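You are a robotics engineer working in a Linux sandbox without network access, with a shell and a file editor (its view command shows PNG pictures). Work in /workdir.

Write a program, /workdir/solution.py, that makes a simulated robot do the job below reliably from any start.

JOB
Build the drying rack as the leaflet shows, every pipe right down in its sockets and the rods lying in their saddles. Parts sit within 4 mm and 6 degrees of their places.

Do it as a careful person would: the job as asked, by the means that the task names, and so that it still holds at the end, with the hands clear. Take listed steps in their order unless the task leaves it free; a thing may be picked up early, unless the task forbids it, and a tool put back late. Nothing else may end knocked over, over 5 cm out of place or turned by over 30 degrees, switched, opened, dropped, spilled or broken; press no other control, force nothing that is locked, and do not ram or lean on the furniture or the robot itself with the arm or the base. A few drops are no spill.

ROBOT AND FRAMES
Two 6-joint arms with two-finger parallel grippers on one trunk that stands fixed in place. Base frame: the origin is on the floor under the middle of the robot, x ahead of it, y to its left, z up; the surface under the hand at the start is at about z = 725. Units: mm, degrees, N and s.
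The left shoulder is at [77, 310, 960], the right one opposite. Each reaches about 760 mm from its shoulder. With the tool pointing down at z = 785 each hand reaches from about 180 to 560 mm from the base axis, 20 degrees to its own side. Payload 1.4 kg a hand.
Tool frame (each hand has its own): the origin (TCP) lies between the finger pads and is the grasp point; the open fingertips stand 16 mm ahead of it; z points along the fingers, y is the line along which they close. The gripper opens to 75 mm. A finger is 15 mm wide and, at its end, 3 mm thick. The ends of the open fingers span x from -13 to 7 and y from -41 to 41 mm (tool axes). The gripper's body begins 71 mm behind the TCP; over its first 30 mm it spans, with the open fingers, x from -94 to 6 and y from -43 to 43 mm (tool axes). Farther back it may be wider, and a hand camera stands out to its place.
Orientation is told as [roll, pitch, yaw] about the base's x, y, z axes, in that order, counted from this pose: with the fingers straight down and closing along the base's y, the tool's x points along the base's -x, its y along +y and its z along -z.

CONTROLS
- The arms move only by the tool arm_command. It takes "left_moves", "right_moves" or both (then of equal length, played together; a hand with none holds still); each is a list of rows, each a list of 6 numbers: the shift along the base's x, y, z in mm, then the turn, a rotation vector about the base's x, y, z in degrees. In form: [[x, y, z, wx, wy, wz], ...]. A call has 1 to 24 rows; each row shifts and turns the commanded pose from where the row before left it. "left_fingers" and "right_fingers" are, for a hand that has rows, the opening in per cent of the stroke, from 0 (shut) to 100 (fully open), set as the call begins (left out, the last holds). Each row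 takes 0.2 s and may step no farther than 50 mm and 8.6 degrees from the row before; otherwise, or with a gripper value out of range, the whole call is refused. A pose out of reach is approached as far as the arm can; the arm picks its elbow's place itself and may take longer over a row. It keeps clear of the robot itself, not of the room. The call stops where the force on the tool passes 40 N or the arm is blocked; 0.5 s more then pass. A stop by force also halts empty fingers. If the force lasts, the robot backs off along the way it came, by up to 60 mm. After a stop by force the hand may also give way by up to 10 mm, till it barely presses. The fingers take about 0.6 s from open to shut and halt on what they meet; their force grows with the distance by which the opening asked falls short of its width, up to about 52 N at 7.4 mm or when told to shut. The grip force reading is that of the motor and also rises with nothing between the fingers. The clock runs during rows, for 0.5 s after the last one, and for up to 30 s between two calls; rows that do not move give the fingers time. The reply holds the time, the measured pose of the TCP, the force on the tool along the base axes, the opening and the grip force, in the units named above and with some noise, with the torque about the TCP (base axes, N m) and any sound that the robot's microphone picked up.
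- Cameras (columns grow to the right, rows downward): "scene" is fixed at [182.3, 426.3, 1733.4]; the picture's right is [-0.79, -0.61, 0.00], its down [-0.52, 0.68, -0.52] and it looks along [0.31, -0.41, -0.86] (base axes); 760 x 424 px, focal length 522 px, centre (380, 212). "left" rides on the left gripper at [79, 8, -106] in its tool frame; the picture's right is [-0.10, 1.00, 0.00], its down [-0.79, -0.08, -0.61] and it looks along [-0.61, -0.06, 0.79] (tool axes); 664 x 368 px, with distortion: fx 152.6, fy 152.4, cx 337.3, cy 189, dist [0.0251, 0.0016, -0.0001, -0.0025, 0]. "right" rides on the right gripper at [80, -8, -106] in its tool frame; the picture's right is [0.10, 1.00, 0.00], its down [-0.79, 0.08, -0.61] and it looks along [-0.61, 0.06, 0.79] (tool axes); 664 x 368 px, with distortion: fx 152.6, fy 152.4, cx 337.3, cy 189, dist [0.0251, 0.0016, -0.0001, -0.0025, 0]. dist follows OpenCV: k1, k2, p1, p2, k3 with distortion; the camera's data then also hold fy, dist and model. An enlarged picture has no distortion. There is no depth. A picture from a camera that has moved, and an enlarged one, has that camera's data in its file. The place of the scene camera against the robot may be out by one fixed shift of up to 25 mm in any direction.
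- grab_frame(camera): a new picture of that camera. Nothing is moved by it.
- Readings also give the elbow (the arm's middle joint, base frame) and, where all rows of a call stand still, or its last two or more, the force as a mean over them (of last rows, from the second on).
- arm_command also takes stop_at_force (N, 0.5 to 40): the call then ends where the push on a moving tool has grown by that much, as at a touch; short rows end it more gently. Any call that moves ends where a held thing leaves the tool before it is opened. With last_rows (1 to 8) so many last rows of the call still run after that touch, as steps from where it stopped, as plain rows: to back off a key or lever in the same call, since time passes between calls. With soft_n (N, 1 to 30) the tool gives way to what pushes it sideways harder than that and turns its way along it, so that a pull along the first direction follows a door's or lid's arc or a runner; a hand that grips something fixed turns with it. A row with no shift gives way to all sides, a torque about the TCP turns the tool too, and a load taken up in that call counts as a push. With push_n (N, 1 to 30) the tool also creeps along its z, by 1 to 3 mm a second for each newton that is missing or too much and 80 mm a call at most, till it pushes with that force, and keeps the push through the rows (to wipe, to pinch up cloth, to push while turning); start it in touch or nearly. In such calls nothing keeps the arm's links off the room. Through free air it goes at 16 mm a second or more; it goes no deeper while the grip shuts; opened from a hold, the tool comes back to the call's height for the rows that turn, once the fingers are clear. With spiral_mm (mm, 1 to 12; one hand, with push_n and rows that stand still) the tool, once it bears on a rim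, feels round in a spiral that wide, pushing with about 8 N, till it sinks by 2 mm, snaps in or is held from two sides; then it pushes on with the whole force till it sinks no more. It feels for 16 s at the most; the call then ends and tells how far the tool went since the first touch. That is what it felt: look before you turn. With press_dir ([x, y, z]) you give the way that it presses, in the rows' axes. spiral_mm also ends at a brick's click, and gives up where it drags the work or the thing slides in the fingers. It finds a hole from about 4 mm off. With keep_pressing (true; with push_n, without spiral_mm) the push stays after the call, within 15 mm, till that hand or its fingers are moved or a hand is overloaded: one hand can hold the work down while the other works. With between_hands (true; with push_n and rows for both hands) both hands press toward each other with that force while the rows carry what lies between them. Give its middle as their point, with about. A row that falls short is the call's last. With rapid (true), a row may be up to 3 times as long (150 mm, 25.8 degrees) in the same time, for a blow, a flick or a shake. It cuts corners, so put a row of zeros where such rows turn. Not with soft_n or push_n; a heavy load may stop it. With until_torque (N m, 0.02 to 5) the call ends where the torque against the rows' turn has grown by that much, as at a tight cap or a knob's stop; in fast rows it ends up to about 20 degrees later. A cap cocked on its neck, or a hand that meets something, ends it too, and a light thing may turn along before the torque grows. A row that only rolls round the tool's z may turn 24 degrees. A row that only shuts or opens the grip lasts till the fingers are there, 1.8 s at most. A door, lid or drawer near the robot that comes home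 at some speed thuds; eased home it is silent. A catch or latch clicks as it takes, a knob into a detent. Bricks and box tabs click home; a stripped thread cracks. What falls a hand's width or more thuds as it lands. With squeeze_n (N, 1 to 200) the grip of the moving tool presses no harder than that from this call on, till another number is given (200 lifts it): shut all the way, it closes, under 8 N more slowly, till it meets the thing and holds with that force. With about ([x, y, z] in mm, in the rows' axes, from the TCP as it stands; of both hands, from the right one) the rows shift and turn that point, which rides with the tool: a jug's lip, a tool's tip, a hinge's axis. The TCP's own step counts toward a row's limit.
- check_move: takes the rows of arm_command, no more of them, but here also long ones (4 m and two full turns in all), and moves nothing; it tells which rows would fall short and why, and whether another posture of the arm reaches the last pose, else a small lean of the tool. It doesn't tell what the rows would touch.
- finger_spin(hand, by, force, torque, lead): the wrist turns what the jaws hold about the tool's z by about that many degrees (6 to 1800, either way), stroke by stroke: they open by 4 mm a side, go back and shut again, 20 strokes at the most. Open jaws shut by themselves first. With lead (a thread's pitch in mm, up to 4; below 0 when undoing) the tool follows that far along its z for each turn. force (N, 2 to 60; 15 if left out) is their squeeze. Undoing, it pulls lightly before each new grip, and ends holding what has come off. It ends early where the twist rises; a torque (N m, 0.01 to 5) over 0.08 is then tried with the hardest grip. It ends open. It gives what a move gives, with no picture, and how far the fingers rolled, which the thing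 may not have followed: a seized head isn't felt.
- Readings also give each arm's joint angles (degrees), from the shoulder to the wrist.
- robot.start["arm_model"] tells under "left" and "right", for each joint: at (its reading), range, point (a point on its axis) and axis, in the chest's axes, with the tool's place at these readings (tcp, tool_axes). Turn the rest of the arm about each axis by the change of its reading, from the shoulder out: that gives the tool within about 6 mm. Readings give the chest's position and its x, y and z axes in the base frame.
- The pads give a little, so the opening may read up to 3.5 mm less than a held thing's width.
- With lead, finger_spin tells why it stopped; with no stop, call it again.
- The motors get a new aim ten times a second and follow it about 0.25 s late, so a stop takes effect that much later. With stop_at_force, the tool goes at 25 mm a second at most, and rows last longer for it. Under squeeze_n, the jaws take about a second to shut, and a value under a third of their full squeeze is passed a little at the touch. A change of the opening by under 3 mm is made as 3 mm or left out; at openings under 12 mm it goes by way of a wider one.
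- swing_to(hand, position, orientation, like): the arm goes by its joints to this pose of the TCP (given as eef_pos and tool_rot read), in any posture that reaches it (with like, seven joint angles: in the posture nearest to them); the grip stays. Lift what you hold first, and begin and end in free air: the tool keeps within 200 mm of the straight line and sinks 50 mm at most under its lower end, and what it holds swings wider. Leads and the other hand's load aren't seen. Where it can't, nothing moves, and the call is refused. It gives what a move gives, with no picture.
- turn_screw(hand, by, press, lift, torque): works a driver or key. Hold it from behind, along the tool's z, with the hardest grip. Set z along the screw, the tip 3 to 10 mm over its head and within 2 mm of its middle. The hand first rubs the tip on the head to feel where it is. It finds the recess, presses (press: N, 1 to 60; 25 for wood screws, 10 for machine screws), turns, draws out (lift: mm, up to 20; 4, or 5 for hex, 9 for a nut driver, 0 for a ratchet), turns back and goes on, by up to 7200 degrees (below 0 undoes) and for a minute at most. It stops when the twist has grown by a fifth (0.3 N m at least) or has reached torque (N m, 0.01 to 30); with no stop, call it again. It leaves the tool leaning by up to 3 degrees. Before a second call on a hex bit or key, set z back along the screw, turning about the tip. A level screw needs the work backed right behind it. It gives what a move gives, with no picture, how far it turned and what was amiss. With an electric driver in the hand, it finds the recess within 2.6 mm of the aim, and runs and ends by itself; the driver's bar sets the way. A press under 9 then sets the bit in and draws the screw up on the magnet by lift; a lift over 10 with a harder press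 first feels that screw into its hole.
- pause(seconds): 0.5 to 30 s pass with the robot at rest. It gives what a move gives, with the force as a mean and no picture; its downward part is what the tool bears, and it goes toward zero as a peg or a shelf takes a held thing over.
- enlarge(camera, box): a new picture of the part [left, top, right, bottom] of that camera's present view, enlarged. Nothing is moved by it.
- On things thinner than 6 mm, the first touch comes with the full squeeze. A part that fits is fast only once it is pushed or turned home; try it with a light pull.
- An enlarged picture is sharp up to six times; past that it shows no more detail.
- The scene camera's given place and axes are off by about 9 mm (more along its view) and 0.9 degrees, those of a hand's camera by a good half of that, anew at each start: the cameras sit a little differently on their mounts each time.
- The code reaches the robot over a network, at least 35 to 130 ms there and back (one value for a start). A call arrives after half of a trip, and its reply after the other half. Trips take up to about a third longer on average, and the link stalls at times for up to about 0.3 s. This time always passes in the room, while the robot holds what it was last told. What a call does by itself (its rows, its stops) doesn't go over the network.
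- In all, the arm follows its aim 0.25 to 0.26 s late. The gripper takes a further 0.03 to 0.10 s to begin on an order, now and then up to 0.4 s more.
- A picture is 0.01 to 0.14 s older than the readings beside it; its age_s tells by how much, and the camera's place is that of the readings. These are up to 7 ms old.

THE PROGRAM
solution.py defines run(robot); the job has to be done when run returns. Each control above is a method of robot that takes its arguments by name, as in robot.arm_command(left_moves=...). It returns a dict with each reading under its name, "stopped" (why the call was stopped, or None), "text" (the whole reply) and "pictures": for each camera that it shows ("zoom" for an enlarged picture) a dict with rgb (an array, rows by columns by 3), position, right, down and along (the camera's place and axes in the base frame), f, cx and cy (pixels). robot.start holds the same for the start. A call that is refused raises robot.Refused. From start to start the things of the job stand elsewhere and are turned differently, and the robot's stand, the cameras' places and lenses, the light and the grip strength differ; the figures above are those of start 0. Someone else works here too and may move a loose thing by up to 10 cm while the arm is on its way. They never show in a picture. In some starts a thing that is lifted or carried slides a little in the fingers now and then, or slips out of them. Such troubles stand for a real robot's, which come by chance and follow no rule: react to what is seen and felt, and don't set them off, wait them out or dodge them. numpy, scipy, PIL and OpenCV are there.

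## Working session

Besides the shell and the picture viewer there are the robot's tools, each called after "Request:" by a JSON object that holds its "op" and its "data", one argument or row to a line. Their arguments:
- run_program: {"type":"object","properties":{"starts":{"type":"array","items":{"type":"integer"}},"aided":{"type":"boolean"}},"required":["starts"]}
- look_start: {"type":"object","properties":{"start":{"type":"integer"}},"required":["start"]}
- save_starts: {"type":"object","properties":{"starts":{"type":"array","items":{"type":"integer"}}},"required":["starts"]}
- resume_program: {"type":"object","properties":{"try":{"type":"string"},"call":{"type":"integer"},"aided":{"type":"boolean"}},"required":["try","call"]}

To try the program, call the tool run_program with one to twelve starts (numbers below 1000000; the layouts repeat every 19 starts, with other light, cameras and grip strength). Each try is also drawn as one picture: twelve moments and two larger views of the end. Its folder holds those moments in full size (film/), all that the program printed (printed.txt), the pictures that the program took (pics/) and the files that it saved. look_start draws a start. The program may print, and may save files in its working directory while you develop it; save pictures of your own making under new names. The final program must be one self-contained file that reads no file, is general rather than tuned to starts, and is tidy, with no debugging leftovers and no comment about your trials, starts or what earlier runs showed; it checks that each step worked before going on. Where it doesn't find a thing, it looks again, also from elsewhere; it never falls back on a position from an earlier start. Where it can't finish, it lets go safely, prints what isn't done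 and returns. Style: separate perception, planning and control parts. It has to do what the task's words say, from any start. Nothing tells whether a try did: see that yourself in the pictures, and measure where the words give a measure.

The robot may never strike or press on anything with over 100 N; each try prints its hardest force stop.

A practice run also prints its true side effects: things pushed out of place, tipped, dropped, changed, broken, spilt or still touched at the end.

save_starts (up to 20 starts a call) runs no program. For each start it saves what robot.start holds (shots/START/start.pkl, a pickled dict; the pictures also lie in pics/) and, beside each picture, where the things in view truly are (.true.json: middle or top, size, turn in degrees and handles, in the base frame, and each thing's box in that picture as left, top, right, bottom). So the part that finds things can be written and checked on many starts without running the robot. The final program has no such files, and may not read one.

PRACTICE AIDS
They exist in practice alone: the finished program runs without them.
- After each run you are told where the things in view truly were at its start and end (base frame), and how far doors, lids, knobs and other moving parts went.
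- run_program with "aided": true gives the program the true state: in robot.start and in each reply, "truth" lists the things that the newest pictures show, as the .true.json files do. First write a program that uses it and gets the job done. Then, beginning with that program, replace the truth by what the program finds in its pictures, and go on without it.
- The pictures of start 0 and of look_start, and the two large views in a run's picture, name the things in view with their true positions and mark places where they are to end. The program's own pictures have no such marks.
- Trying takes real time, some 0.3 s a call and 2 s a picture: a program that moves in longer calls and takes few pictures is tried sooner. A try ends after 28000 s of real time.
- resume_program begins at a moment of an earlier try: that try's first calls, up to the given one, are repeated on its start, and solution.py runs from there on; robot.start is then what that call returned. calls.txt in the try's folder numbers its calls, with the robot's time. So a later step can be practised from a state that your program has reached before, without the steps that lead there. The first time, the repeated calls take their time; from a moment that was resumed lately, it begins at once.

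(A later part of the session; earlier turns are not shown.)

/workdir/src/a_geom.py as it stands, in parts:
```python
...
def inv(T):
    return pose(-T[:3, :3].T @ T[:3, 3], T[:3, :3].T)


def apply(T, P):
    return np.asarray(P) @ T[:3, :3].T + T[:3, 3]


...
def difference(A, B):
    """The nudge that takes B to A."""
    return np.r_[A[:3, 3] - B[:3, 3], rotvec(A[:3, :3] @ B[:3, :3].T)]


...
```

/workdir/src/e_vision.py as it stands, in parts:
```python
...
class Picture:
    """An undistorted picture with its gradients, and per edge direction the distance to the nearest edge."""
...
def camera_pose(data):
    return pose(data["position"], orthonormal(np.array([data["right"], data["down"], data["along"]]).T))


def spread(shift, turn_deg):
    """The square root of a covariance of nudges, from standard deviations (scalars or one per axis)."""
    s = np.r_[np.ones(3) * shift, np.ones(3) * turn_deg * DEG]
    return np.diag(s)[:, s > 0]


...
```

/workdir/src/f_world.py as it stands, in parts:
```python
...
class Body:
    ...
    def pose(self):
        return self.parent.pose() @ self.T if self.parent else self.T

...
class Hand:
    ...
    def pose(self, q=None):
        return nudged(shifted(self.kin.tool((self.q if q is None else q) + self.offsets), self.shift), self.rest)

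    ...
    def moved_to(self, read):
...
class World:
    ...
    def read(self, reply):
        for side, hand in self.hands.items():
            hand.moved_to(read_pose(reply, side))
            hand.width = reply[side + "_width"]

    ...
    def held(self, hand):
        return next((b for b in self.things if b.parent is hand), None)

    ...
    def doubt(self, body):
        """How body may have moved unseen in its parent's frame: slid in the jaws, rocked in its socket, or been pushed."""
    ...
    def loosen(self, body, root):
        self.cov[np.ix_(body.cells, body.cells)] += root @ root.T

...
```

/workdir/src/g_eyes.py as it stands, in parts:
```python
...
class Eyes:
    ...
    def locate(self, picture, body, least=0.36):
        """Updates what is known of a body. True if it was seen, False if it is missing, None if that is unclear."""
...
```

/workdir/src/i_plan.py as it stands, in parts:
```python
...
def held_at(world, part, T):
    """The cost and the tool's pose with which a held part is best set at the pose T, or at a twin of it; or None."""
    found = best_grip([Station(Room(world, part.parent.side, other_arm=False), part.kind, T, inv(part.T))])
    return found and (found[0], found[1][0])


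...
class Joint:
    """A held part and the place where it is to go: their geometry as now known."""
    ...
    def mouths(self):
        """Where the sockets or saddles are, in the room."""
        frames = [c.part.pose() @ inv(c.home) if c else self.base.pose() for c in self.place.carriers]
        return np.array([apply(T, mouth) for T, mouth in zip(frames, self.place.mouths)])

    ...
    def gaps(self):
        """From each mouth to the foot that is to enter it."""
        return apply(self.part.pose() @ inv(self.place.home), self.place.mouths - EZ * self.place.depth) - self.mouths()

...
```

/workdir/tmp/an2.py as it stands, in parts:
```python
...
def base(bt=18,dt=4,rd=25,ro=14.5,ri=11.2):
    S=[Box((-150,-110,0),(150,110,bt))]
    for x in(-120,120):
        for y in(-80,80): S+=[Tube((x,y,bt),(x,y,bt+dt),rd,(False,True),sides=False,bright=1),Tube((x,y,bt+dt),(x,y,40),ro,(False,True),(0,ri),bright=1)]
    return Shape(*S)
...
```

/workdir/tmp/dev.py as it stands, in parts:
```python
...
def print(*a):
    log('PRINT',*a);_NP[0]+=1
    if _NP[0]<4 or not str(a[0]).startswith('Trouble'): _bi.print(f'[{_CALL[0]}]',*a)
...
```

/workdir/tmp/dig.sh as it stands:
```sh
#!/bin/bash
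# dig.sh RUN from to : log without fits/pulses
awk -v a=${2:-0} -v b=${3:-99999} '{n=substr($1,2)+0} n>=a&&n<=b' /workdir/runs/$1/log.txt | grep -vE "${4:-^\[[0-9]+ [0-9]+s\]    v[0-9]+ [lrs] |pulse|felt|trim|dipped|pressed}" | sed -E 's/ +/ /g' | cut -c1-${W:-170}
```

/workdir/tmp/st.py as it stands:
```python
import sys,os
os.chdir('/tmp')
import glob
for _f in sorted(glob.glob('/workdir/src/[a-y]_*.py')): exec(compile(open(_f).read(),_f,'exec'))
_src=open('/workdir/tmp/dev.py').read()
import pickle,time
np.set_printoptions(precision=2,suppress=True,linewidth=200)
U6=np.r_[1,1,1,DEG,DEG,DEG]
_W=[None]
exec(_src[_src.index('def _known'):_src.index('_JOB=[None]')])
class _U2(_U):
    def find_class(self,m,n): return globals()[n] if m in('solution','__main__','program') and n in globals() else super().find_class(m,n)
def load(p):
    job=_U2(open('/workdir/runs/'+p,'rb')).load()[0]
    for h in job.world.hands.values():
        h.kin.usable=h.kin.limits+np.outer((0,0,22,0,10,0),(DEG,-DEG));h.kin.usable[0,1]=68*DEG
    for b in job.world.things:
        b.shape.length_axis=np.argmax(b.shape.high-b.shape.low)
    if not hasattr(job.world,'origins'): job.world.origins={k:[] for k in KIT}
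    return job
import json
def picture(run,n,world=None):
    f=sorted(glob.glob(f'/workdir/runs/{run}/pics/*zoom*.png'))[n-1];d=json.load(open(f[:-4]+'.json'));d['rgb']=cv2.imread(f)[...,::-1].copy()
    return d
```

View /workdir/tmp/m.png

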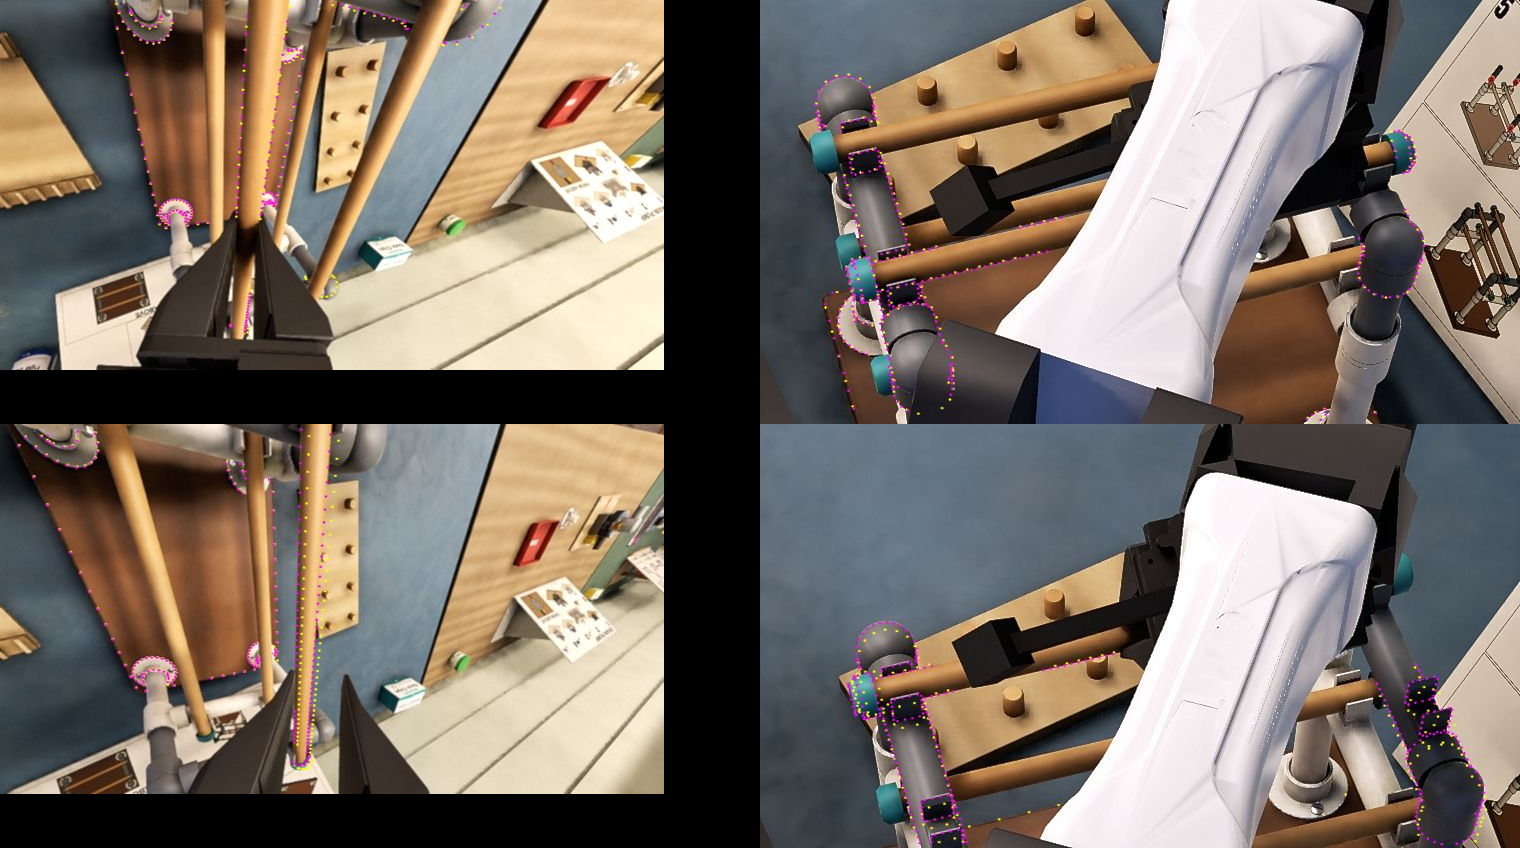

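```bash
cd /workdir/tmp; cat t9.py | head -30; cat > t15.py <<'E'
exec(open('/workdir/tmp/st.py').read())
def pic(run,n,w,name):
    p=Picture(picture(run,n));p.name=name
    if name in w.hands: h=w.hands[name];h.moved_to(p.read@inv(h.read_mount))
    return p
run='023_start224'
j=load(run+'/s607.pkl');w=j.world;h=w.hands['right'];part=w.held(h);place=j.target
T=held_at(w,part,w.base.pose()@place.T)[1];place.home=inv(w.base.pose())@T@part.T
jo=Joint(w,part,place)
def show(t):
    B=inv(w.base.pose())
    print(t,'gaps',jo.gaps().ravel(),'mouth',(apply(B,jo.mouths())-place.mouths).ravel(),'rod',(B@part.pose())[:3,3],'inhand',part.T[:3,3],'base',w.base.T[:3,3],np.degrees(w.base.T[2,:2]))
    print('    rails',[ (difference(c.part.T,c.home)/U6).round(1) for c in place.carriers],'rest',h.rest/U6)
show('start')
print(np.degrees(h.offsets),h.shift,w.cameras['scene'].pose()[:3,3]-camera_pose(picture(run,155))[:3,3])
w.loosen(part, w.doubt(part) * 0.25)
for c in jo.carriers: w.loosen(c, spread(0.4, 0.4))
for n,name in ((154,'right'),(155,'scene'),(156,'right'),(157,'right'),(158,'scene')):
    p=pic(run,n,w,name)
    r=[j.eyes.locate(p,b) for b in [w.base]+jo.carriers+[part]]
    show(str((n,r)))
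E
python3 t15.py; W=150 ./dig.sh 023_start224 485 595 'pulse|felt|dipped|pressed|trim' | grep "elbow\|SEATED\|->" | head -60
```

```text
exec(open('/workdir/tmp/st.py').read())
def pic(run,n,w,name):
    d=picture(run,n);p=Picture(d);p.name=name
    if name!='scene': h=w.hands[name];h.moved_to(p.read@inv(h.read_mount))
    return p
def lastpkl(run,c): return max(x for x in (int(f.split('/s')[-1][:-4]) for f in glob.glob(f'/workdir/runs/{run}/s*.pkl')) if x<=c)
for run,c,kind,near,views_,drop in (('021_start198',230,TEE,(485,366,725),[(55,'scene'),(56,'left'),(57,'left'),(58,'left'),(59,'left'),(60,'left'),(63,'right')],None),
    ('021_start194',56,LONG,(590,312,725),[(20,'scene'),(21,'left'),(22,'left'),(23,'left'),(24,'left')],13),
    ('021_start199',880,SHORT,(484,98,725),[(212,'scene'),(213,'left'),(214,'left'),(215,'left'),(217,'right'),(229,'right')],'all')):
    for n,name in views_:
        job=load(f'{run}/s{lastpkl(run,c)}.pkl');w=job.world;F=job.worker.finder
        for b in w.loose(kind):
            if drop=='all' or w.nodes.index(b)==drop: w.forget(b)
        p=pic(run,n,w,name);F.eyes.locate(p,w.base);t=time.time()
        S=F.sightings(p,kind,np.array(near));t=time.time()-t;out=''
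        for T,root in S:
            f=F.trial(p,kind.shape,T,root);out+=f' | {T[:3,3].round()} ax{T[:3,2].round(2)} m{f.merit():.2f} sh{f.share:.1f}'
        print(run[-3:],n,name,f'{t:.1f}s',out)
start gaps [ -28.08 -267.23 -206.97  -30.71 -313.69 -203.08] mouth [ 0.45 -3.06  4.99  0.02 -1.85  4.42] rod [-14.56 325.36  59.34] inhand [-4.95  0.1   7.26] base [351.04 105.8  724.61] [0.26 0.09]
    rails [array([-0. , -2.1,  3.7,  1.9,  0.3, -0.4]), array([ 0.4, -1.8,  4.4,  0. , -0.8, -0. ])] rest [ 0.54  1.18  0.09  0.01 -0.16  0.1 ]
[ 0.12  0.16 -0.07  2.13 -0.14  1.37] [10.5  -2.47 -0.32] [-4.52 10.99 -3.62]
(154, [True, None, None, True]) gaps [ 1.08 -3.89 23.85  1.09 -1.93 20.52] mouth [ 0.46 -3.07  5.02  0.16 -1.61  4.57] rod [ -0.99  40.2  287.98] inhand [-5.    0.08  6.96] base [351.05 105.83 724.54] [0.26 0.09]
    rails [array([ 0. , -2.1,  3.7,  1.9,  0.3, -0.4]), array([ 0.4, -1.6,  4.5,  0.1, -0.5,  0. ])] rest [ 0.8   0.56  0.83  0.02 -0.12 -0.09]
(155, [True, True, True, True]) gaps [-0.03 -3.11 31.92  1.77 -1.91 24.97] mouth [-1.16 -1.5  -2.34  0.4  -1.2  -1.46] rod [ -1.31  40.86 287.54] inhand [-5.14  0.09  7.19] base [351.03 105.85 724.55] [0.26 0.09]
    rails [array([-1.2, -1.7, -2.1, -0.3,  0.4,  0.2]), array([ 0.4, -1.8, -0.5, -1.3, -0.3, -0.2])] rest [ 0.87 -0.1   0.62  0.15 -0.12 -0.09]
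(156, [True, None, True, True]) gaps [-2.45 -1.17  8.27 -1.85 -1.51  7.24] mouth [-1.15 -1.51 -2.35 -0.5  -0.95 -1.5 ] rod [  1.14  40.56 266.82] inhand [-5.18  0.09  7.04] base [351.05 105.83 724.55] [0.26 0.09]
    rails [array([-1.2, -1.7, -2.1, -0.3,  0.4,  0.2]), array([-0.1, -2.1,  0.3, -2.5, -1.2, -0.2])] rest [-0.26  0.16  0.37  0.18  0.19  0.04]
(157, [True, None, None, True]) gaps [-3.47 -1.32 -7.98 -2.8  -0.84 -8.27] mouth [-1.13 -1.52 -2.3  -0.54 -0.66 -1.02] rod [  2.04  40.49 251.19] inhand [-5.21  0.09  6.8 ] base [351.03 105.85 724.53] [0.27 0.09]
    rails [array([-1.2, -1.7, -2.1, -0.3,  0.4,  0.2]), array([ 0.1, -1.8,  0.6, -2.3, -1.5, -0.1])] rest [ 0.62 -0.06  0.53  0.08  0.05 -0.11]
(158, [True, True, True, True]) gaps [-3.94 -2.14 -7.96 -1.83 -1.81 -8.93] mouth [-1.4  -2.09 -2.87  0.64 -1.23 -1.44] rod [  2.13  40.77 250.39] inhand [-5.73  0.08  6.84] base [351.09 105.79 724.51] [0.27 0.09]
    rails [array([-1.3, -2.3, -2.6, -0.4,  0.3,  0.3]), array([ 0.7, -2.1, -0.2, -1.8, -0.4, -0.2])] rest [ 0.05 -0.3  -0.18  0.12 -0.1  -0.13]
[487 785s] v126 r f261 elbow rail#24 s0.44 w0.38 n199 sh0.93 z1.7 d[-1.2 -0.9 -0. 0.4 -0.5 -0.9]
[487 785s] v126 r f261 elbow rail#24? s0.44 w0.40 n199 sh0.93 z0.9 d[-1.6 -1.3 1. -0.9 0.2 -1.1]
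[487 785s] SEATED right [True] [ 0.1 1.2 0.9 -0.3 0.3]
[487 785s] PICK left elbow rail#24 [470.8 87.8 951.1] lean 14 grip [-3. -0. 1.] seated
[494 805s] v127 l f234 elbow rail#24 s0.51 w0.44 n192 sh1.00 z1.8 d[ 0.6 -2.4 0.4 -0.2 0.2 -0.1]
[494 805s] v127 l f234 elbow rail#24? s0.54 w0.49 n179 sh0.99 z1.1 d[ 0.6 -2.9 0. -0.6 0.7 -0.2]
[496 808s] v128 l f211 elbow rail#24 s0.60 w0.54 n194 sh1.00 z2.1 d[ 0.9 0.7 -1. -0.3 0.2 -0.1]
[496 808s] v128 l f211 elbow rail#24? s0.61 w0.54 n194 sh1.00 z0.5 d[ 0.9 0.7 -1.1 -0.4 0.6 -0.1]
[503 818s] v129 l f217 elbow rail#24 s0.65 w0.65 n149 sh0.69 z0.8 d[-0.2 -0.3 0.8 -0.6 0.4 -0. ]
[503 818s] INSERT left elbow rail [120. 0. 226.] [233.7 124.4 951.3]
[507 825s] v130 l f211 elbow rail#24 s0.65 w0.63 n149 sh0.69 z0.5 d[-0. -0.1 -0.2 0.2 0.2 0.1]
[508 825s] v131 s f1404 elbow rail#24 s0.60 w0.58 n84 sh0.33 z1.1 d[-0.6 0.2 -1.6 0.1 -0.2 0. ]
[510 828s] v132 l f212 elbow rail#24 s0.58 w0.56 n150 sh0.69 z0.3 d[ 0. 0.1 0. -0. -0. 0. ]
[510 828s] v132 l f212 elbow rail#24? s0.55 w0.53 n150 sh0.69 z0.1 d[ 0. 0.1 0. 0. -0.1 0. ]
[518 837s] v133 l f212 elbow rail#24 s0.68 w0.67 n148 sh0.69 z0.4 d[-0. 0. -0.1 -0. -0. 0. ]
[518 837s] -> True [ 0.2 -1.4 -20.6 0.5 -1.1 -19.5] [-0.6, 0.7, 1.4]
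[521 841s] v134 l f257 elbow rail#24 s0.54 w0.50 n209 sh1.00 z0.8 d[ 0.5 0.1 -0.8 -0.3 0.3 0.1]
[521 841s] v134 l f257 elbow rail#24? s0.58 w0.54 n212 sh1.00 z0.5 d[ 0.4 0.4 0.9 -1. 0.5 0.2]
[521 841s] SEATED left [True] [ 0.2 0.2 0.5 0.2 -0.2]
[521 841s] PICK right elbow rail#23 [ 392.9 -368.5 746.9] lean 36 grip [10. -0. 0.5] 
[527 858s] v135 r f239 elbow rail#23 s0.64 w0.54 n179 sh0.84 z0.8 d[ 0.1 0.1 0.1 -0.3 0.3 0. ]
[529 859s] v136 r f225 elbow rail#23 s0.61 w0.53 n195 sh0.85 z2.1 d[ 0.2 -1.7 -0.6 0.1 0.1 -0.1]
[535 867s] v137 r f233 elbow rail#23 s0.59 w0.53 n143 sh0.60 z0.9 d[ 0.9 0.3 -0.5 0.1 0.2 0. ]
[535 867s] v137 r f233 elbow rail#23? s0.59 w0.53 n142 sh0.60 z0.4 d[ 1. 0.3 -0.5 0.1 0.3 0. ]
[535 867s] INSERT right elbow rail [-120. 0. 226.] [471.1 88.4 950.1]
[540 879s] v138 r f211 elbow rail#23 s0.51 w0.47 n136 sh0.61 z0.8 d[ 0.1 0.9 -0.3 0.4 -0.1 0.1]
[540 879s] v138 r f211 elbow rail#23? s0.51 w0.47 n135 sh0.61 z0.5 d[ 0.2 0.9 -0.4 0.4 -0.1 0.1]
[542 882s] v139 r f211 elbow rail#23 s0.42 w0.40 n134 sh0.60 z1.2 d[ 0. 0. -0.2 0.2 -0. 0.1]
[542 882s] v139 r f211 elbow rail#23? s0.45 w0.42 n134 sh0.60 z0.3 d[ 0. 0.1 -0.1 0.5 -0.3 0.2]
[555 898s] v140 r f211 elbow rail#23 s0.54 w0.46 n136 sh0.61 z0.7 d[ 0. -0. -0.1 0.1 -0.1 -0. ]
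[555 898s] v140 r f211 elbow rail#23? s0.52 w0.46 n135 sh0.60 z1.0 d[-0.3 -1.8 0.7 -0.6 -0.9 -0.1]
[555 898s] -> True [ -1.4 1.6 -18.7 -1.6 -0.9 -19.9] [1.3, 0.8, 1.6]
[558 902s] v141 r f284 elbow rail#23 s0.59 w0.50 n219 sh0.80 z1.2 d[-0.9 -0.4 -0.5 0.4 -0.3 -0.7]
[558 902s] v141 r f284 elbow rail#23? s0.58 w0.49 n219 sh0.80 z0.5 d[-0.9 -0.4 -0.5 0.4 -0.4 -0.7]
[558 902s] SEATED right [True] [ 0. 0.8 0.6 -0.3 0.2]
[575 935s] v145 r f210 elbow rail#23 s0.56 w0.50 n22 sh0.19 z1.5 d[-0. -0.8 1.6 -0.2 0. 0. ]
[576 935s] v146 s f1950 elbow rail#23 s0.56 w0.50 n154 sh0.52 z0.6 d[ 0.7 0.8 -1.5 -0. 0.1 0.1]
[576 935s] v146 s f1950 elbow rail#23? s0.59 w0.50 n153 sh0.53 z0.9 d[ 1.6 1.3 -3.8 -1. 0.6 -0.3]
[576 935s] v146 s f1950 elbow rail#24 s0.63 w0.54 n195 sh0.58 z0.8 d[-0.4 0.4 -0.1 0.3 -0. -0. ]
[578 938s] v147 r f210 elbow rail#23 s0.42 w0.42 n15 sh0.12 z0.9 d[-0.1 -0.5 0.9 -0.1 0. -0. ]
[592 954s] v149 s f1950 elbow rail#23 s0.16 w0.03 n142 sh0.48 z2.2 d[ 0.8 0.1 0. -0.1 0. 0.1]
[592 954s] v149 s f1950 elbow rail#23? s0.53 w0.47 n143 sh0.49 z1.6 d[ 1. 3.6 2. -2.2 0.1 -0.7]
[592 954s] v149 s f1950 elbow rail#24 s0.42 w0.25 n157 sh0.46 z1.5 d[ 0.4 0.3 -0.1 -0.1 -0.1 0.2]
[592 954s] v149 s f1950 elbow rail#24? s0.60 w0.58 n177 sh0.51 z1.0 d[0.5 2.2 3. 0. 0.5 0.2]
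[592 954s] -> True [ -2.3 -0.5 -11. -2.1 0.1 -13.3] [-0.7, -0.9, -1.2]
[595 959s] SEATED right [True] [ 0.1 -1.4 -0.8 -0. -0.9]
```

```bash
cd /workdir; ls runs/023_start227 | grep -v "^v[0-9]\|^s[0-9]*.pkl"; ls runs/023_start227/film | head -20; tail -5 runs/023_start227/printed.txt; tail -3 runs/023_start227/calls.txt | cut -c1-300; ls runs/023_start227/pics | tail -4; python3 -c "
import json;d=json.load(open('shots/3/pics/000_scene.true.json'));print(json.dumps(d)[:900])"; cat tmp/truth.py
```

```text
calls.txt
film
film.png
log.txt
mot.npy
pics
printed.txt
solution.py
00_0s.png
01_35s.png
02_90s.png
03_120s.png
04_160s.png
05_224s.png
06_285s.png
07_403s.png
08_498s.png
09_619s.png
10_847s.png
11_935s.png
[573] The rack is built.
571 927.3 s enlarge
572 929.7 s enlarge
573 935.3 s arm_command
620_zoom.json
620_zoom.png
621_zoom.json
621_zoom.png
{"time_s": 0.0, "things": [{"name": "drying rack base", "centre": [391.0, -11.0, 745.0], "size": [300.0, 220.0, 40.0], "yaw": -89.0, "tilt": 0, "foot_top_z": [725.0, 765.0], "box": [335, 176, 449, 263]}, {"name": "long pipe", "centre": [417.0, 242.0, 794.0], "size": [21.0, 21.0, 115.0], "yaw": -93.0, "tilt": 0, "foot_top_z": [737.0, 852.0], "box": [325, 233, 335, 262]}, {"name": "long pipe", "centre": [414.0, 186.0, 794.0], "size": [21.0, 21.0, 115.0], "yaw": -93.0, "tilt": 0, "foot_top_z": [737.0, 852.0], "box": [339, 222, 348, 250]}, {"name": "long pipe", "centre": [477.0, 239.0, 794.0], "size": [21.0, 21.0, 115.0], "yaw": -93.0, "tilt": 0, "foot_top_z": [737.0, 852.0], "box": [310, 222, 321, 250]}, {"name": "long pipe", "centre": [474.0, 183.0, 794.0], "size": [21.0, 21.0, 115.0], "yaw": -93.0, "tilt": 0, "foot_top_z": [737.0, 852.0], "box": [325, 211, 335, 239]}, {"name": "tee rail",
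def truth_things(start):
    """(kind, pose) from the true lists"""
    out=[];base=None
    for t in start:
        c=np.array(t['centre']);yaw=t['yaw']*DEG
        if t['name']=='drying rack base': base=flat_pose(c[0],c[1],TABLE,yaw)
        elif 'pipe' in t['name']: out.append((LONG if 'long' in t['name'] else SHORT,pose((c[0],c[1],TABLE+12+t['size'][2]/2))))
        elif 'rail' in t['name']: out.append((TEE if 'tee' in t['name'] else ELBOW,flat_pose(c[0],c[1],TABLE+22,yaw+np.pi/2)@LEVEL))
        elif 'rod' in t['name']: out.append((ROD,flat_pose(c[0],c[1],748,yaw)@LEVEL))
    return base,out
def load_truth(n):
    import json
    seen={}
    for cam in ('scene','left','right'):
        for t in json.load(open(f'/workdir/shots/{n}/pics/000_{cam}.true.json'))['things']: seen[(t['name'],tuple(t['centre']))]=t
    return list(seen.values())
def fill_world(w,truth,err=1.0):
    base,parts=truth_things(truth)
    w.base=w.new(BASE,base,spread((err,err,0),(0,0,err)));w.base.seen_from={1,2}
    rods=[T for k,T in parts if k is ROD]
    if len(rods)==3: parts.append((ROD,shifted(rods[2],rods[2][:3,3]-rods[1][:3,3])))
    for kind,T in parts:
        b=w.new(kind.shape,T,spread((err,err,.3),(.2,.2,0 if kind in(LONG,SHORT) else err)),kind=kind);b.holder=kind.rests[0].holder;b.seen_from={1,2}
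    P=np.array([T[:3,3] for k,T in parts if k in(LONG,SHORT)]);L=np.mean([T[:3,3] for k,T in parts if k is LONG],0)-P.mean(0)
    w.block=w.new(BLOCK,flat_pose(*P.mean(0)[:2],TABLE,np.arctan2(L[1],L[0])),spread((err,err,0),(0,0,err)));w.block.holder=PEG_ROWS
```

```bash
cd /workdir; W=150 tmp/dig.sh 023_start211 0 2000 'pulse|felt|dipped|pressed|trim| v[0-9]+ [lrs] f' | awk '/PRINT/{p=1} p' | grep -v "SEATED\|RECOVER" | head -90
```

```text
[490 814s] PRINT Trouble: the elbow rail is not where it should be.
[492 817s] SEARCH elbow rail [ 528.8 -407.2 725. ]
[494 820s] CONFIRM? elbow rail#17 [ 481.3 -480.1 754.8] [ 1. -0.1 -0. ]
[498 832s] v129 NEW elbow rail#17 s0.64 w0.55 [ 482. -486.6 748.3]
[500 838s] FORGET elbow rail#17 [ 482.7 -485.7 748.2]
[500 838s] CONFIRMED False [ 482.7 -485.7 748.2] [ 1. -0.1 -0. ] [ 0. -0. 1.]
[513 893s] CONFIRM? elbow rail#17 [ 480.8 -488.3 745.4] [ 1. -0.1 -0.1]
[515 900s] v138 NEW elbow rail#17 s0.51 w0.48 [ 483.1 -491.1 742. ]
[519 905s] FORGET elbow rail#17 [ 483.1 -491. 742. ]
[519 905s] CONFIRMED False [ 483.1 -491. 742. ] [ 1. -0.1 -0. ] [ 0. -0. 1.]
[536 976s] SEARCH elbow rail [472.2 26.1 724.7]
[548 1054s] CONFIRM? elbow rail#17 [829.4 290. 761.5] [-1. 0.1 0.1]
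[552 1069s] FORGET elbow rail#17 [829.4 290. 761.5]
[552 1069s] CONFIRMED False [829.4 290. 761.5] [-1. 0.1 0.1] [ 0.1 1. -0. ]
[561 1106s] CONFIRM? elbow rail#17 [490.3 163.2 955.4] [ 0.9 -0.5 0. ]
[565 1119s] FORGET elbow rail#17 [490.3 163.2 955.4]
[565 1119s] CONFIRMED False [490.3 163.2 955.4] [ 0.9 -0.5 0. ] [-0.1 -0.1 1. ]
[570 1136s] CONFIRM? elbow rail#17 [ 480.4 -480.9 751.6] [ 1. -0.1 -0. ]
[572 1147s] v164 NEW elbow rail#17 s0.67 w0.61 [ 483.6 -484.6 748.1]
[574 1152s] CONFIRMED True [ 483.2 -484.4 748.3] [ 1. -0.1 -0. ] [0. 0. 1.]
[574 1152s] PICK right elbow rail#17 [ 483.2 -484.4 748.3] lean 20 grip [-3. 0. 1.] 
[585 1169s] picked w 20.3 [-2.2 0.1 -0.1]
[585 1169s] INSERT right elbow rail [120. 0. 226.] [353.5 33.2 951.1]
[607 1204s] LOWER lean 21 [-0.5 0.8 5.4 -0. -0. 7.9] [-2.4 0.1 -0.6]
[614 1212s] -> True [ 1.2 0.4 -18.4 1.1 -0.4 -19.1] [0.8, 0.0, 1.6]
[617 1216s] PICK right rod#24 [ 474.1 -139.9 749.3] lean 30 grip [-3. 0. 8.] 
[629 1236s] picked w 12.5 [-4.3 -0.2 9.3]
[629 1236s] INSERT right rod [ 0. -40. 247.] [475.6 66.4 971.5]
[651 1268s] LOWER lean 36 [-1.4 0.1 5.7 1.1 -0.5 6.2] [-20.7 -0.1 20.2]
[656 1273s] -> True [ -3.7 0.3 -12.6 -0.1 -0.1 -11.6] [1.4, 1.6, 1.8]
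[659 1278s] PICK right rod#23 [ 476.3 -179.8 749.1] lean 10 grip [-3. -0. 8.] 
[670 1295s] picked w 12.5 [-3.2 -0.1 8. ]
[670 1295s] INSERT right rod [ 0. 40. 247.] [471.2 -13.6 971.5]
[695 1332s] EASEUP 24
[722 1370s] EASEUP -15
[733 1386s] Traceback (most recent call last):
 File "solution.py", line 2407, in run
 else: _run(_W[0])
 ~~~~^^^^^^^
 File "solution.py", line 2311, in run
 Job(robot).run()
 ~~~~~~~~~~~~~~^^
 File "solution.py", line 2302, in run
 self.build()
 ~~~~~~~~~~^^
 File "solution.py", line 2280, in build
 self.fit(arm, step)
 ~~~~~~~~^^^^^^^^^^^
 File "solution.py", line 2332, in g
 r=f(self,*a,**k)
 File "solution.py", line 2209, in fit
 seat = worker.insert(arm, place, found[1]).seat()
 ~~~~~~~~~~~~~^^^^^^^^^^^^^^^^^^^^^^
 File "solution.py", line 2332, in g
 r=f(self,*a,**k)
 File "solution.py", line 2107, in insert
 File "solution.py", line 2332, in g
 r=f(self,*a,**k)
 ~~~~~~~~~~^^^^^^^^^^^^^^^^^^^^^^^^^^^^^^^^^^^^^^^^^^^^^^^^^^^^^^^^^^^^^^^^^^^^^^^^^^^^^^^^^^^^^^^^
 File "solution.py", line 2332, in g
 r=f(self,*a,**k)
 self.send([early] * (2 if step[0] else 1) + [leap, rest, rest])
 ~~~~~~~~~^^^^^^^^^^^^^^^^^^^^^^^^^^^^^^^^^^^^^^^^^^^^^^^^^^^^^^
 File "solution.py", line 1760, in send
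 reply = self.robot.arm_command(**{self.side + "_moves": rows[i:i + 24]}, **options)
 File "solution.py", line 2367, in f
 if _CALL[1]>globals().get('CAP',3000) or _time.time()-_T0>globals().get('REAL',3300): raise KeyError('cap')
 ^^^^^^^^^^^^^^^^^^^^^
KeyError: 'cap'

[733 1386s] END cpu 328 MB 334 real 3301
```

```bash
cd /workdir; W=150 tmp/dig.sh 023_start211 670 733 'felt|dipped| base ' | grep -v "    v.*rod#23?" | head -80;  W=150 tmp/dig.sh 023_start211 492 520 'felt|dipped| base | rod| pipe|tee'
```

```text
[670 1295s] v185 r f219 rod#23 s0.83 w0.83 n82 sh0.37 z0.7 d[ 0. -0.1 -0.1 0. -0.4 0.2]
[670 1295s] picked w 12.5 [-3.2 -0.1 8. ]
[670 1295s] INSERT right rod [ 0. 40. 247.] [471.2 -13.6 971.5]
[675 1305s] v186 r f211 elbow rail#18 s0.33 w0.26 n23 sh0.22 z1.0 d[-1. 0.6 1.2 0.4 0.3 0.2]
[675 1305s] v186 r f211 rod#23 s0.71 w0.71 n80 sh0.37 z0.6 d[-0.1 -0. -0. 0.1 0.8 0.2]
[676 1305s] v187 s f2075 elbow rail#18 s0.56 w0.53 n42 sh0.21 z1.7 d[-1.2 2.3 0. -0.2 0. -0.2]
[676 1305s] v187 s f2075 elbow rail#18? s0.58 w0.55 n42 sh0.21 z1.0 d[-1.6 2.3 0.1 -0.8 -0.6 -0.3]
[676 1305s] v187 s f2075 elbow rail#17 s0.62 w0.46 n128 sh0.60 z2.4 d[ 0.6 1.9 1.3 -0.2 0.1 -0.1]
[676 1305s] v187 s f2075 rod#23 s0.61 w0.56 n81 sh0.32 z3.5 d[ 6.4 -1.5 -2.3 0.4 0.6 0.6]
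[678 1308s] v188 r f211 elbow rail#18 s0.45 w0.45 n14 sh0.13 z1.0 d[ 1.3 -0.5 0.1 -0. -0.3 -1. ]
[678 1308s] v188 r f211 elbow rail#17 s0.56 w0.55 n58 sh0.33 z1.4 d[ 0.1 -1.1 -0.3 0.2 -0.3 0.2]
[678 1308s] v188 r f211 elbow rail#17? s0.67 w0.55 n58 sh0.33 z0.8 d[ 0.2 -0.5 -1.3 1.2 -1.5 0.1]
[678 1308s] v188 r f211 rod#23 s0.66 w0.66 n79 sh0.38 z0.2 d[ 0. -0. 0. -0. -0.1 -0. ]
[680 1312s] pulse [ 0. 0. -1. -1. 0.3 -0.25] [ 0.17 0.19 -1.32 1.1 0.3 -0. ] [451.8 -19. 997.1] [0.8, 0.7, -0.3]
[681 1313s] pulse [ 0. 0.48 -1. -1. 0.47 -0.23] [ 0.06 0.68 -1.51 1.06 0.6 -0.06] [452.9 -19.7 997.8] [1.2, 1.1, 0.4]
[682 1314s] pulse [ 0. 0.54 -1. -1. 0.06 -0.2 ] [ 0.05 0.39 -1.44 1.39 0.13 0.05] [ 451.7 -20.3 1000.8] [-0.7, -0.3, 0.2]
[683 1316s] pulse [ 0. 0.98 -1. -1. 0.09 -0.26] [ 0.08 1.15 -1.6 0.95 0.09 -0.1 ] [452.6 -19.4 998.8] [-0.4, -0.5, -1.0]
[684 1317s] pulse [ 0. 0.59 -1. -1. 0.22 -0.17] [-0.07 0.11 -0.97 0.98 0.3 -0.02] [ 452.3 -21.2 1001.7] [-0.5, 0.2, -0.2]
[685 1318s] pulse [ 0. 1. -1. -1. -0.22 -0.19] [ 0. 0.46 -0.35 0.14 -0.24 -0.13] [452.4 -20.4 999.8] [1.6, 0.9, 0.3]
[686 1320s] pulse [ 0. 0.76 -1. -1. 0. -0.07] [ 0.07 0.84 -1.46 0.69 0.07 -0.04] [453.6 -19.3 999.6] [1.6, 0.8, 0.8]
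[686 1320s] trim 21.6 -> 20.7 in 7
[687 1320s] v189 r f211 elbow rail#18 s0.34 w0.34 n14 sh0.13 z0.7 d[ 1. -0.3 -0.3 -0.2 -0.1 -0.8]
[687 1320s] v189 r f211 elbow rail#17 s0.53 w0.41 n55 sh0.32 z1.0 d[ 0. -0.3 -0.8 0. -0.1 -0. ]
[687 1320s] v189 r f211 elbow rail#17? s0.59 w0.43 n56 sh0.33 z1.1 d[ 0.1 0.8 -2.8 2.4 -0.8 0. ]
[687 1320s] v189 r f211 rod#23 s0.73 w0.73 n79 sh0.38 z0.2 d[-0. -0. 0.1 -0. 0. -0. ]
[689 1323s] pulse [ 0. 0. -1. -1. 0.55 0. ] [ 0.09 -0.02 -1.19 1.14 0.61 0.05] [452.4 -19.6 997.8] [1.6, 0.0, 1.0]
[690 1325s] pulse [ 0. 0.58 -1. -1. 0.23 -0.08] [ 0.11 0.43 -1.12 1.08 0.33 -0.03] [451.6 -20.1 998.9] [1.7, 0.6, 1.3]
[691 1326s] pulse [ 0. 0.77 -1. -1. 0.21 0. ] [ 0.03 0.63 0.34 -0.15 0.11 0.08] [451.6 -20.2 992.3] [0.5, 0.5, 0.1]
[692 1327s] pulse [ 0. 0. -1. -1. 0.16 -0.1 ] [ 0.08 0.13 -0.99 0.71 0.01 0.07] [451.2 -19.5 995.7] [1.4, 2.0, 0.7]
[693 1329s] pulse [ 0. 0.37 -1. -1. 0.38 -0.16] [ 0.02 0.3 -1.51 1.11 0.48 -0.1 ] [451.8 -20.6 999.4] [-1.2, -0.2, -0.4]
[694 1330s] pulse [ 0. 0.84 -1. -1. 0. -0.1 ] [-0.05 0.95 -1.3 0.57 -0.06 -0.02] [453.6 -19.9 997.8] [-0.5, -0.3, 0.4]
[695 1332s] pulse [ 0. 0.46 -1. -1. -0.08 -0.12] [ 0.07 0.52 -0.96 0.73 0.03 -0.01] [453.3 -19.5 997.9] [2.0, 1.4, 0.6]
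[695 1332s] trim 20.6 -> 21.5 in 7
[695 1332s] EASEUP 24
[702 1342s] v190 r f211 elbow rail#18 s0.13 w0.13 n11 sh0.11 z0.1 d[ 0.1 -0.1 -0.1 -0. 0. -0.1]
[702 1342s] v190 r f211 elbow rail#17 s0.64 w0.54 n95 sh0.55 z0.7 d[-0.2 0.4 -0.5 0.2 -0.2 -0.1]
[702 1342s] v190 r f211 rod#23 s0.76 w0.76 n77 sh0.37 z0.9 d[ 0.2 -0.1 0.1 -0.1 -1.1 -0.2]
[703 1342s] v191 s f2075 elbow rail#18 s0.23 w0.11 n52 sh0.27 z0.5 d[ 0.4 0.5 -0.5 -0.1 -0.2 -0.2]
[703 1342s] v191 s f2075 elbow rail#18? s0.61 w0.59 n48 sh0.25 z3.5 d[ -5.9 2.4 -14.4 -1.9 -2.8 -1.1]
[703 1342s] v191 s f2075 elbow rail#17 s0.45 w0.36 n101 sh0.47 z1.9 d[-0.6 0.2 -1. 0.1 -0.2 -0.1]
[703 1342s] v191 s f2075 elbow rail#17? s0.54 w0.52 n100 sh0.47 z1.2 d[ 0.3 -0.7 -3.1 2.1 -1.6 0.6]
[703 1342s] v191 s f2075 rod#23 s0.44 w0.36 n87 sh0.33 z2.9 d[ 1.7 -1. -0.8 -0.1 -2.1 -0.4]
[703 1342s] v191 s f2075 rod#23? s0.44 w0.35 n87 sh0.33 z1.1 d[ 2.9 -0.4 -1.2 -0.3 -2.8 -0.7]
[705 1345s] v192 r f211 elbow rail#17 s0.51 w0.45 n77 sh0.46 z1.7 d[ 0.9 1.1 -0.8 -0.2 1.2 -0.5]
[705 1345s] v192 r f211 elbow rail#17? s0.61 w0.54 n80 sh0.48 z1.0 d[ 1.1 0.2 2. -0.7 2.1 -1. ]
[705 1345s] v192 r f211 rod#23 s0.75 w0.75 n73 sh0.35 z0.7 d[-0.2 -0. 0.2 0. 0.1 -0. ]
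[707 1349s] pulse [ 0. 1. 0. -0.72 0.13 -0.17] [ 0.12 0.21 -1.13 0.89 0.28 -0.04] [ 452.4 -16. 1011.5] [-0.1, -0.2, -0.9]
[708 1350s] pulse [ 0. 1. 0. -0.84 0.19 -0.12] [-0.04 0.96 -0.47 0.98 0.16 0.01] [ 451.1 -17.7 1005.5] [-0.4, -1.1, -2.1]
[709 1351s] pulse [ 0. 1. -0.96 -0.91 -0.05 -0.15] [ 0.07 0.68 -2.01 1.06 0.05 -0.17] [ 451.5 -17. 1008.4] [-1.2, -1.3, -1.5]
[710 1353s] pulse [ 0. 1. -0.76 -0.81 0.09 0. ] [-0.04 1.03 -2.34 0.08 0.16 -0.05] [ 456.9 -15. 1010.4] [1.0, 0.9, 0.3]
[711 1354s] pulse [ 0. 1. 0. 0.05 -0.16 0. ] [ 0.04 0.58 -1.31 -0.41 -0.14 0.1 ] [ 460.7 -12. 1012. ] [-0.6, -0.3, -1.2]
[712 1356s] pulse [ 0. 1. 1. 0.45 0.08 -0.12] [ 0.09 -0.3 0.48 -0.29 0.04 -0.24] [ 460.2 -11.7 1012.3] [-1.6, -1.0, -1.8]
[713 1358s] pulse [0. 1. 1. 0.46 0.26 0.13] [-0.02 0.05 2.73 0.49 -0.04 0.1 ] [453.4 -15.4 999.7] [-0.3, -0.9, -2.0]
[713 1358s] trim 8.4 -> 8.6 in 7
[714 1358s] v193 r f211 elbow rail#17 s0.56 w0.55 n78 sh0.46 z1.1 d[-0.5 0.2 -0.2 -0.1 -0. 0.2]
[714 1358s] v193 r f211 elbow rail#17? s0.57 w0.52 n75 sh0.45 z0.3 d[-0.6 0.3 -0.3 -0.1 0.5 0.3]
[714 1358s] v193 r f211 rod#23 s0.54 w0.54 n73 sh0.35 z0.9 d[ 0. -0.1 0. -0. -0.1 0.1]
[714 1358s] v193 r f211 rod#23? s0.73 w0.73 n69 sh0.33 z1.1 d[ 0.9 -0.5 1.1 -0.4 -5.7 -1.9]
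[716 1361s] pulse [ 0. -1. 1. 1. -0.93 1. ] [ 0.05 -0.76 -1.29 0.46 -0.45 0.47] [ 483.1 -1.9 1011.1] [-0.1, 0.5, -0.2]
[717 1363s] pulse [ 0. -1. 1. 1. -0.38 0.57] [ 0.01 -0.61 -1.46 0.56 -0.33 0.62] [ 482.2 -0.8 1023.2] [-0.3, 0.1, -0.7]
[718 1364s] pulse [ 0. -1. 1. 1. -0.04 -0.08] [-0.09 -2.24 0.3 0.11 -0.1 -0.08] [ 479.3 -3. 1040.6] [-1.4, -1.0, -0.2]
[719 1366s] pulse [ 0. -0.48 1. 1. -0.16 0. ] [-0.02 -1.39 0.41 0.15 -0.15 0.03] [ 476.3 -4.2 1050.3] [-1.1, -1.1, -0.9]
[720 1367s] pulse [ 0. 0.42 1. 1. -0.05 -0.06] [ 0.05 0.15 -0.76 -0.19 -0.09 -0.15] [ 477.6 -2.9 1053. ] [-0.5, 0.1, -0.3]
[721 1369s] pulse [0. 0. 1. 1. 0.15 0.06] [-0.02 0.99 -0.65 1.05 0.14 0.02] [ 476.5 -4. 1046.5] [-0.2, 0.9, -1.1]
[722 1370s] pulse [0. 0. 1. 1. 0. 0.] [-0.01 -0.59 0.3 -0.05 -0.02 -0.05] [ 475.5 -4.6 1050. ] [-0.5, 0.5, -0.7]
[722 1370s] trim 70.0 -> 61.4 in 7
[722 1370s] EASEUP -15
[729 1380s] v194 r f211 elbow rail#18 s0.34 w0.29 n30 sh0.29 z0.9 d[ 0.4 -1.1 -0.5 -0.8 0.1 -1.2]
[729 1380s] v194 r f211 elbow rail#18? s0.66 w0.66 n24 sh0.23 z2.3 d[ 3.1 -1.3 9.6 -3.3 0.7 0.1]
[729 1380s] v194 r f211 elbow rail#17 s0.08 w0.07 n67 sh0.45 z0.6 d[0.5 0. 0.2 0. 0.2 0.1]
[729 1380s] v194 r f211 elbow rail#17? s0.49 w0.47 n92 sh0.61 z4.9 d[13.2 -1. -0.3 0.1 0.8 0.5]
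[729 1380s] v194 r f211 rod#23 s0.67 w0.67 n71 sh0.34 z2.0 d[ 1. 0.3 -0.4 0. 3.3 1.4]
[730 1380s] v195 s f1914 elbow rail#18 s0.15 w0.13 n35 sh0.20 z0.4 d[ 0.2 0.1 -0.1 -0. -0.2 0.2]
[730 1380s] v195 s f1914 elbow rail#18? s0.66 w0.65 n51 sh0.28 z2.6 d[ 2.9 -1.7 11.7 -0.5 3. 1.7]
[730 1380s] v195 s f1914 elbow rail#17 s0.50 w0.45 n87 sh0.45 z1.3 d[ 0.7 -0.7 -0.3 0.2 0.5 0. ]
[730 1380s] v195 s f1914 elbow rail#17? s0.57 w0.50 n86 sh0.43 z0.9 d[ 1.3 -1. -1.7 0.9 -1.1 0.6]
[730 1380s] v195 s f1914 rod#23 s0.63 w0.63 n80 sh0.33 z1.7 d[-1.5 0.7 -0.1 -0.1 1.7 0.7]
[732 1384s] v196 r f211 elbow rail#18 s0.38 w0.38 n12 sh0.12 z1.2 d[-2.2 -0.4 3.6 2. -1.6 1.1]
[732 1384s] v196 r f211 elbow rail#17 s0.60 w0.55 n93 sh0.52 z1.2 d[-0.1 0.4 -0.4 -0.2 0.3 -0.2]
[732 1384s] v196 r f211 rod#23 s0.71 w0.71 n73 sh0.35 z0.8 d[-0.4 0. 0.1 0. 0.3 0. ]
[492 817s] SEARCH elbow rail [ 528.8 -407.2 725. ]
[494 820s] CONFIRM? elbow rail#17 [ 481.3 -480.1 754.8] [ 1. -0.1 -0. ]
[496 829s] v128 r f296 elbow rail#17 s0.42 w0.40 n113 sh1.00 z0.3 d[ 0. -1.8 -1.5 -0.3 -0.3 -0.4]
[498 832s] v129 r f289 elbow rail#17 s0.64 w0.55 n97 sh1.00 z1.1 d[ 0.7 -6.5 -6.5 -1. -1.2 0.4]
[498 832s] v129 NEW elbow rail#17 s0.64 w0.55 [ 482. -486.6 748.3]
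[500 838s] v130 r f318 elbow rail#17 s0.41 w0.37 n144 sh1.00 z0.9 d[-2.2 -0.6 0.6 -0.3 0.4 -0.1]
[500 838s] FORGET elbow rail#17 [ 482.7 -485.7 748.2]
[500 838s] CONFIRMED False [ 482.7 -485.7 748.2] [ 1. -0.1 -0. ] [ 0. -0. 1.]
[501 838s] v131 s f1101 base? s0.60 w0.58 n73 sh0.27 z0.1 d[-0.4 0. -0.3 -0.1 0. 0.1]
[513 893s] CONFIRM? elbow rail#17 [ 480.8 -488.3 745.4] [ 1. -0.1 -0.1]
[515 900s] v138 r f303 elbow rail#17 s0.51 w0.48 n117 sh1.00 z0.6 d[ 2.4 -2.8 -3.5 -0.4 -1.7 1.1]
[515 900s] v138 NEW elbow rail#17 s0.51 w0.48 [ 483.1 -491.1 742. ]
[517 903s] v139 r f316 elbow rail#17 s0.37 w0.31 n142 sh1.00 z1.7 d[-3.6 1.1 1.7 -0.2 0.4 -0.3]
[519 905s] v140 r f312 elbow rail#17 s0.31 w0.26 n143 sh1.00 z1.9 d[-2.1 0. 3.9 -0.3 0.1 -0.4]
[519 905s] FORGET elbow rail#17 [ 483.1 -491. 742. ]
[519 905s] CONFIRMED False [ 483.1 -491. 742. ] [ 1. -0.1 -0. ] [ 0. -0. 1.]
```

```bash
cd /workdir; python3 -c "
import numpy as np,pickle
np.set_printoptions(precision=2,suppress=True,linewidth=200)
m=np.load('runs/023_start211/mot.npy')
for r in m[(m[:,0]>=670)&(m[:,0]<=716)]: print(int(r[0]),np.degrees(r[2:8]),np.degrees(r[8:14]),r[14:17])
s=pickle.load(open('shots/0/start.pkl','rb'));print(s['arm_model']['right']['range'])
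"; grep TEXT runs/023_start211/log.txt | cut -c1-200 | tail -5; cat runs/023_*/log.txt | grep TEXT | sed -E 's/^\[[0-9]+ [0-9]+s\] //; s/[0-9]+/N/g' | cut -c1-150| sort | uniq -c | sort -rn | head
```

```text
671 [28.6  51.47 24.16 84.24 77.68 38.46] [28.48 53.   19.89 82.45 78.93 38.21] [ 0.3 -1.  -1.2]
672 [27.98 48.79 25.65 84.75 77.68 37.74] [28.21 50.79 27.45 84.12 78.39 38.11] [1.5 1.3 0.8]
673 [27.55 48.75 29.1  82.91 77.   37.05] [27.9  51.42 27.94 83.84 77.77 37.45] [1.4 2.4 0.2]
674 [28.88 52.83 25.8  85.33 79.79 39.17] [28.41 53.66 24.58 83.53 78.78 38.39] [-1.  -2.7  0.3]
677 [29.87 39.03 48.03 68.72 80.58 40.26] [29.67 40.7  47.29 72.2  79.92 40.15] [3.2 2.4 1. ]
679 [28.76 38.59 49.   67.93 78.34 38.61] [29.25 39.84 49.27 71.31 79.17 39.49] [ 0.4  1.1 -1.5]
680 [29.25 39.84 48.27 70.31 79.47 39.24] [29.42 40.03 47.95 72.41 79.47 39.48] [ 0.8  0.7 -0.3]
681 [29.42 40.51 46.95 71.41 79.94 39.25] [29.47 40.71 46.44 73.47 80.07 39.43] [1.2 1.1 0.4]
682 [29.47 41.25 45.44 72.47 80.13 39.23] [29.52 41.1  45.   74.86 80.2  39.48] [-0.7 -0.3  0.2]
683 [29.52 42.08 44.   73.86 80.29 39.22] [29.6  42.25 43.4  75.81 80.29 39.38] [-0.4 -0.5 -1. ]
684 [29.6  42.84 42.4  74.81 80.51 39.21] [29.53 42.36 42.43 76.79 80.59 39.36] [-0.5  0.2 -0.2]
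685 [29.53 43.36 41.43 75.79 80.37 39.17] [29.53 42.82 42.08 76.93 80.34 39.23] [1.6 0.9 0.3]
686 [29.53 43.58 41.08 75.93 80.34 39.16] [29.6  43.66 40.61 77.62 80.41 39.19] [1.6 0.8 0.8]
688 [28.7  38.43 49.48 67.65 78.27 39.17] [29.25 40.18 48.81 71.56 79.01 39.22] [ 3.   2.2 -0.7]
689 [29.25 40.18 47.81 70.56 79.56 39.22] [29.34 40.16 47.62 72.7  79.62 39.27] [1.6 0.  1. ]
690 [29.34 40.73 46.62 71.7  79.85 39.19] [29.44 40.59 46.51 73.78 79.95 39.24] [1.7 0.6 1.3]
691 [29.44 41.36 45.51 72.78 80.16 39.24] [29.47 41.21 46.85 73.64 80.07 39.32] [0.5 0.5 0.1]
692 [29.47 41.21 45.85 72.64 80.23 39.22] [29.56 41.34 45.86 74.35 80.08 39.39] [1.4 2.  0.7]
693 [29.56 41.71 44.86 73.35 80.46 39.23] [29.57 41.64 44.34 75.46 80.55 39.29] [-1.2 -0.2 -0.4]
694 [29.57 42.48 43.34 74.46 80.55 39.19] [29.52 42.59 43.04 76.03 80.49 39.27] [-0.5 -0.3  0.4]
695 [29.52 43.06 42.04 75.03 80.42 39.16] [29.59 43.11 42.08 76.75 80.52 39.26] [2.  1.4 0.6]
696 [29.59 43.11 42.08 76.75 80.52 39.26] [29.64 43.21 42.03 77.34 80.51 39.27] [1.8 1.9 0.7]
697 [29.59 43.11 42.08 76.75 80.52 39.26] [29.74 43.18 42.35 78.08 80.3  39.2 ] [0.7 0.9 0.1]
698 [29.74 43.18 42.35 78.08 80.3  39.2 ] [29.84 43.2  42.29 78.26 80.32 39.19] [1.3 0.5 1.5]
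699 [29.84 50.3  24.31 87.   80.32 39.19] [29.93 47.   29.39 84.81 80.09 39.33] [ 0.3  0.3 -0.2]
700 [29.17 45.39 30.89 82.75 78.5  38.04] [29.49 47.19 31.01 85.09 79.19 38.83] [-0.8 -0.2 -0.8]
701 [30.69 48.62 27.89 86.88 81.68 40.61] [30.51 47.39 33.04 85.31 80.66 40.48] [-0.5  0.  -1.2]
704 [28.4  43.77 41.83 75.28 75.07 36.85] [28.65 44.56 40.08 78.28 76.29 37.39] [1.4 1.  0.6]
706 [28.29 48.15 35.72 79.85 74.98 37.38] [28.63 46.61 34.   81.54 75.99 37.5 ] [-0.2 -0.6  0.4]
707 [28.63 47.61 34.   80.82 76.11 37.33] [28.75 46.82 32.87 82.43 76.26 37.46] [-0.1 -0.2 -0.9]
708 [28.75 47.82 32.87 81.59 76.46 37.33] [28.71 47.79 32.4  83.41 76.42 37.47] [-0.4 -1.1 -2.1]
709 [28.71 48.79 31.44 82.5  76.37 37.31] [28.78 48.47 30.4  84.47 76.48 37.3 ] [-1.2 -1.3 -1.5]
710 [28.78 49.47 29.63 83.66 76.57 37.3 ] [28.74 49.5  28.06 84.55 76.64 37.25] [1.  0.9 0.3]
711 [28.74 50.5  28.06 84.61 76.48 37.25] [28.78 50.08 26.75 84.15 76.5  37.35] [-0.6 -0.3 -1.2]
712 [28.78 51.08 27.75 84.6  76.57 37.22] [28.87 49.78 27.23 83.86 76.54 37.1 ] [-1.6 -1.  -1.8]
713 [28.87 50.78 28.23 84.32 76.8  37.23] [28.85 49.83 29.96 84.35 76.5  37.2 ] [-0.3 -0.9 -2. ]
715 [27.37 61.14 12.15 87.   71.37 34.54] [27.49 55.29 21.35 81.55 72.87 34.05] [-1.5 -2.5 -0.1]
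716 [27.49 54.29 22.35 82.55 71.94 35.05] [27.54 54.53 20.06 82.01 72.42 34.52] [-0.1  0.5 -0.2]
[[-148.0, 173.0], [-88.0, 118.0], [0.0, 0.0], [2.0, 175.0], [-88.0, 88.0], [2.0, 178.0], [-118.0, 118.0]]
      2 TEXT stopped in row N (right hand): the held thing left the tool; the commanded pose is now the measured one
      2 TEXT heard: thud
      1 TEXT stopped in row N (left hand): the held thing left the tool; the commanded pose is now the measured one
      1 TEXT right hand out of reach, approached as far as the arm can: row N (row N: the arm can't take that pose from this posture; short by N.N mm and N.N 
      1 TEXT left hand out of reach, approached as far as the arm can: row N (row N: joint N at its end (N is at the shoulder); short by N.N mm and N.N degree
```

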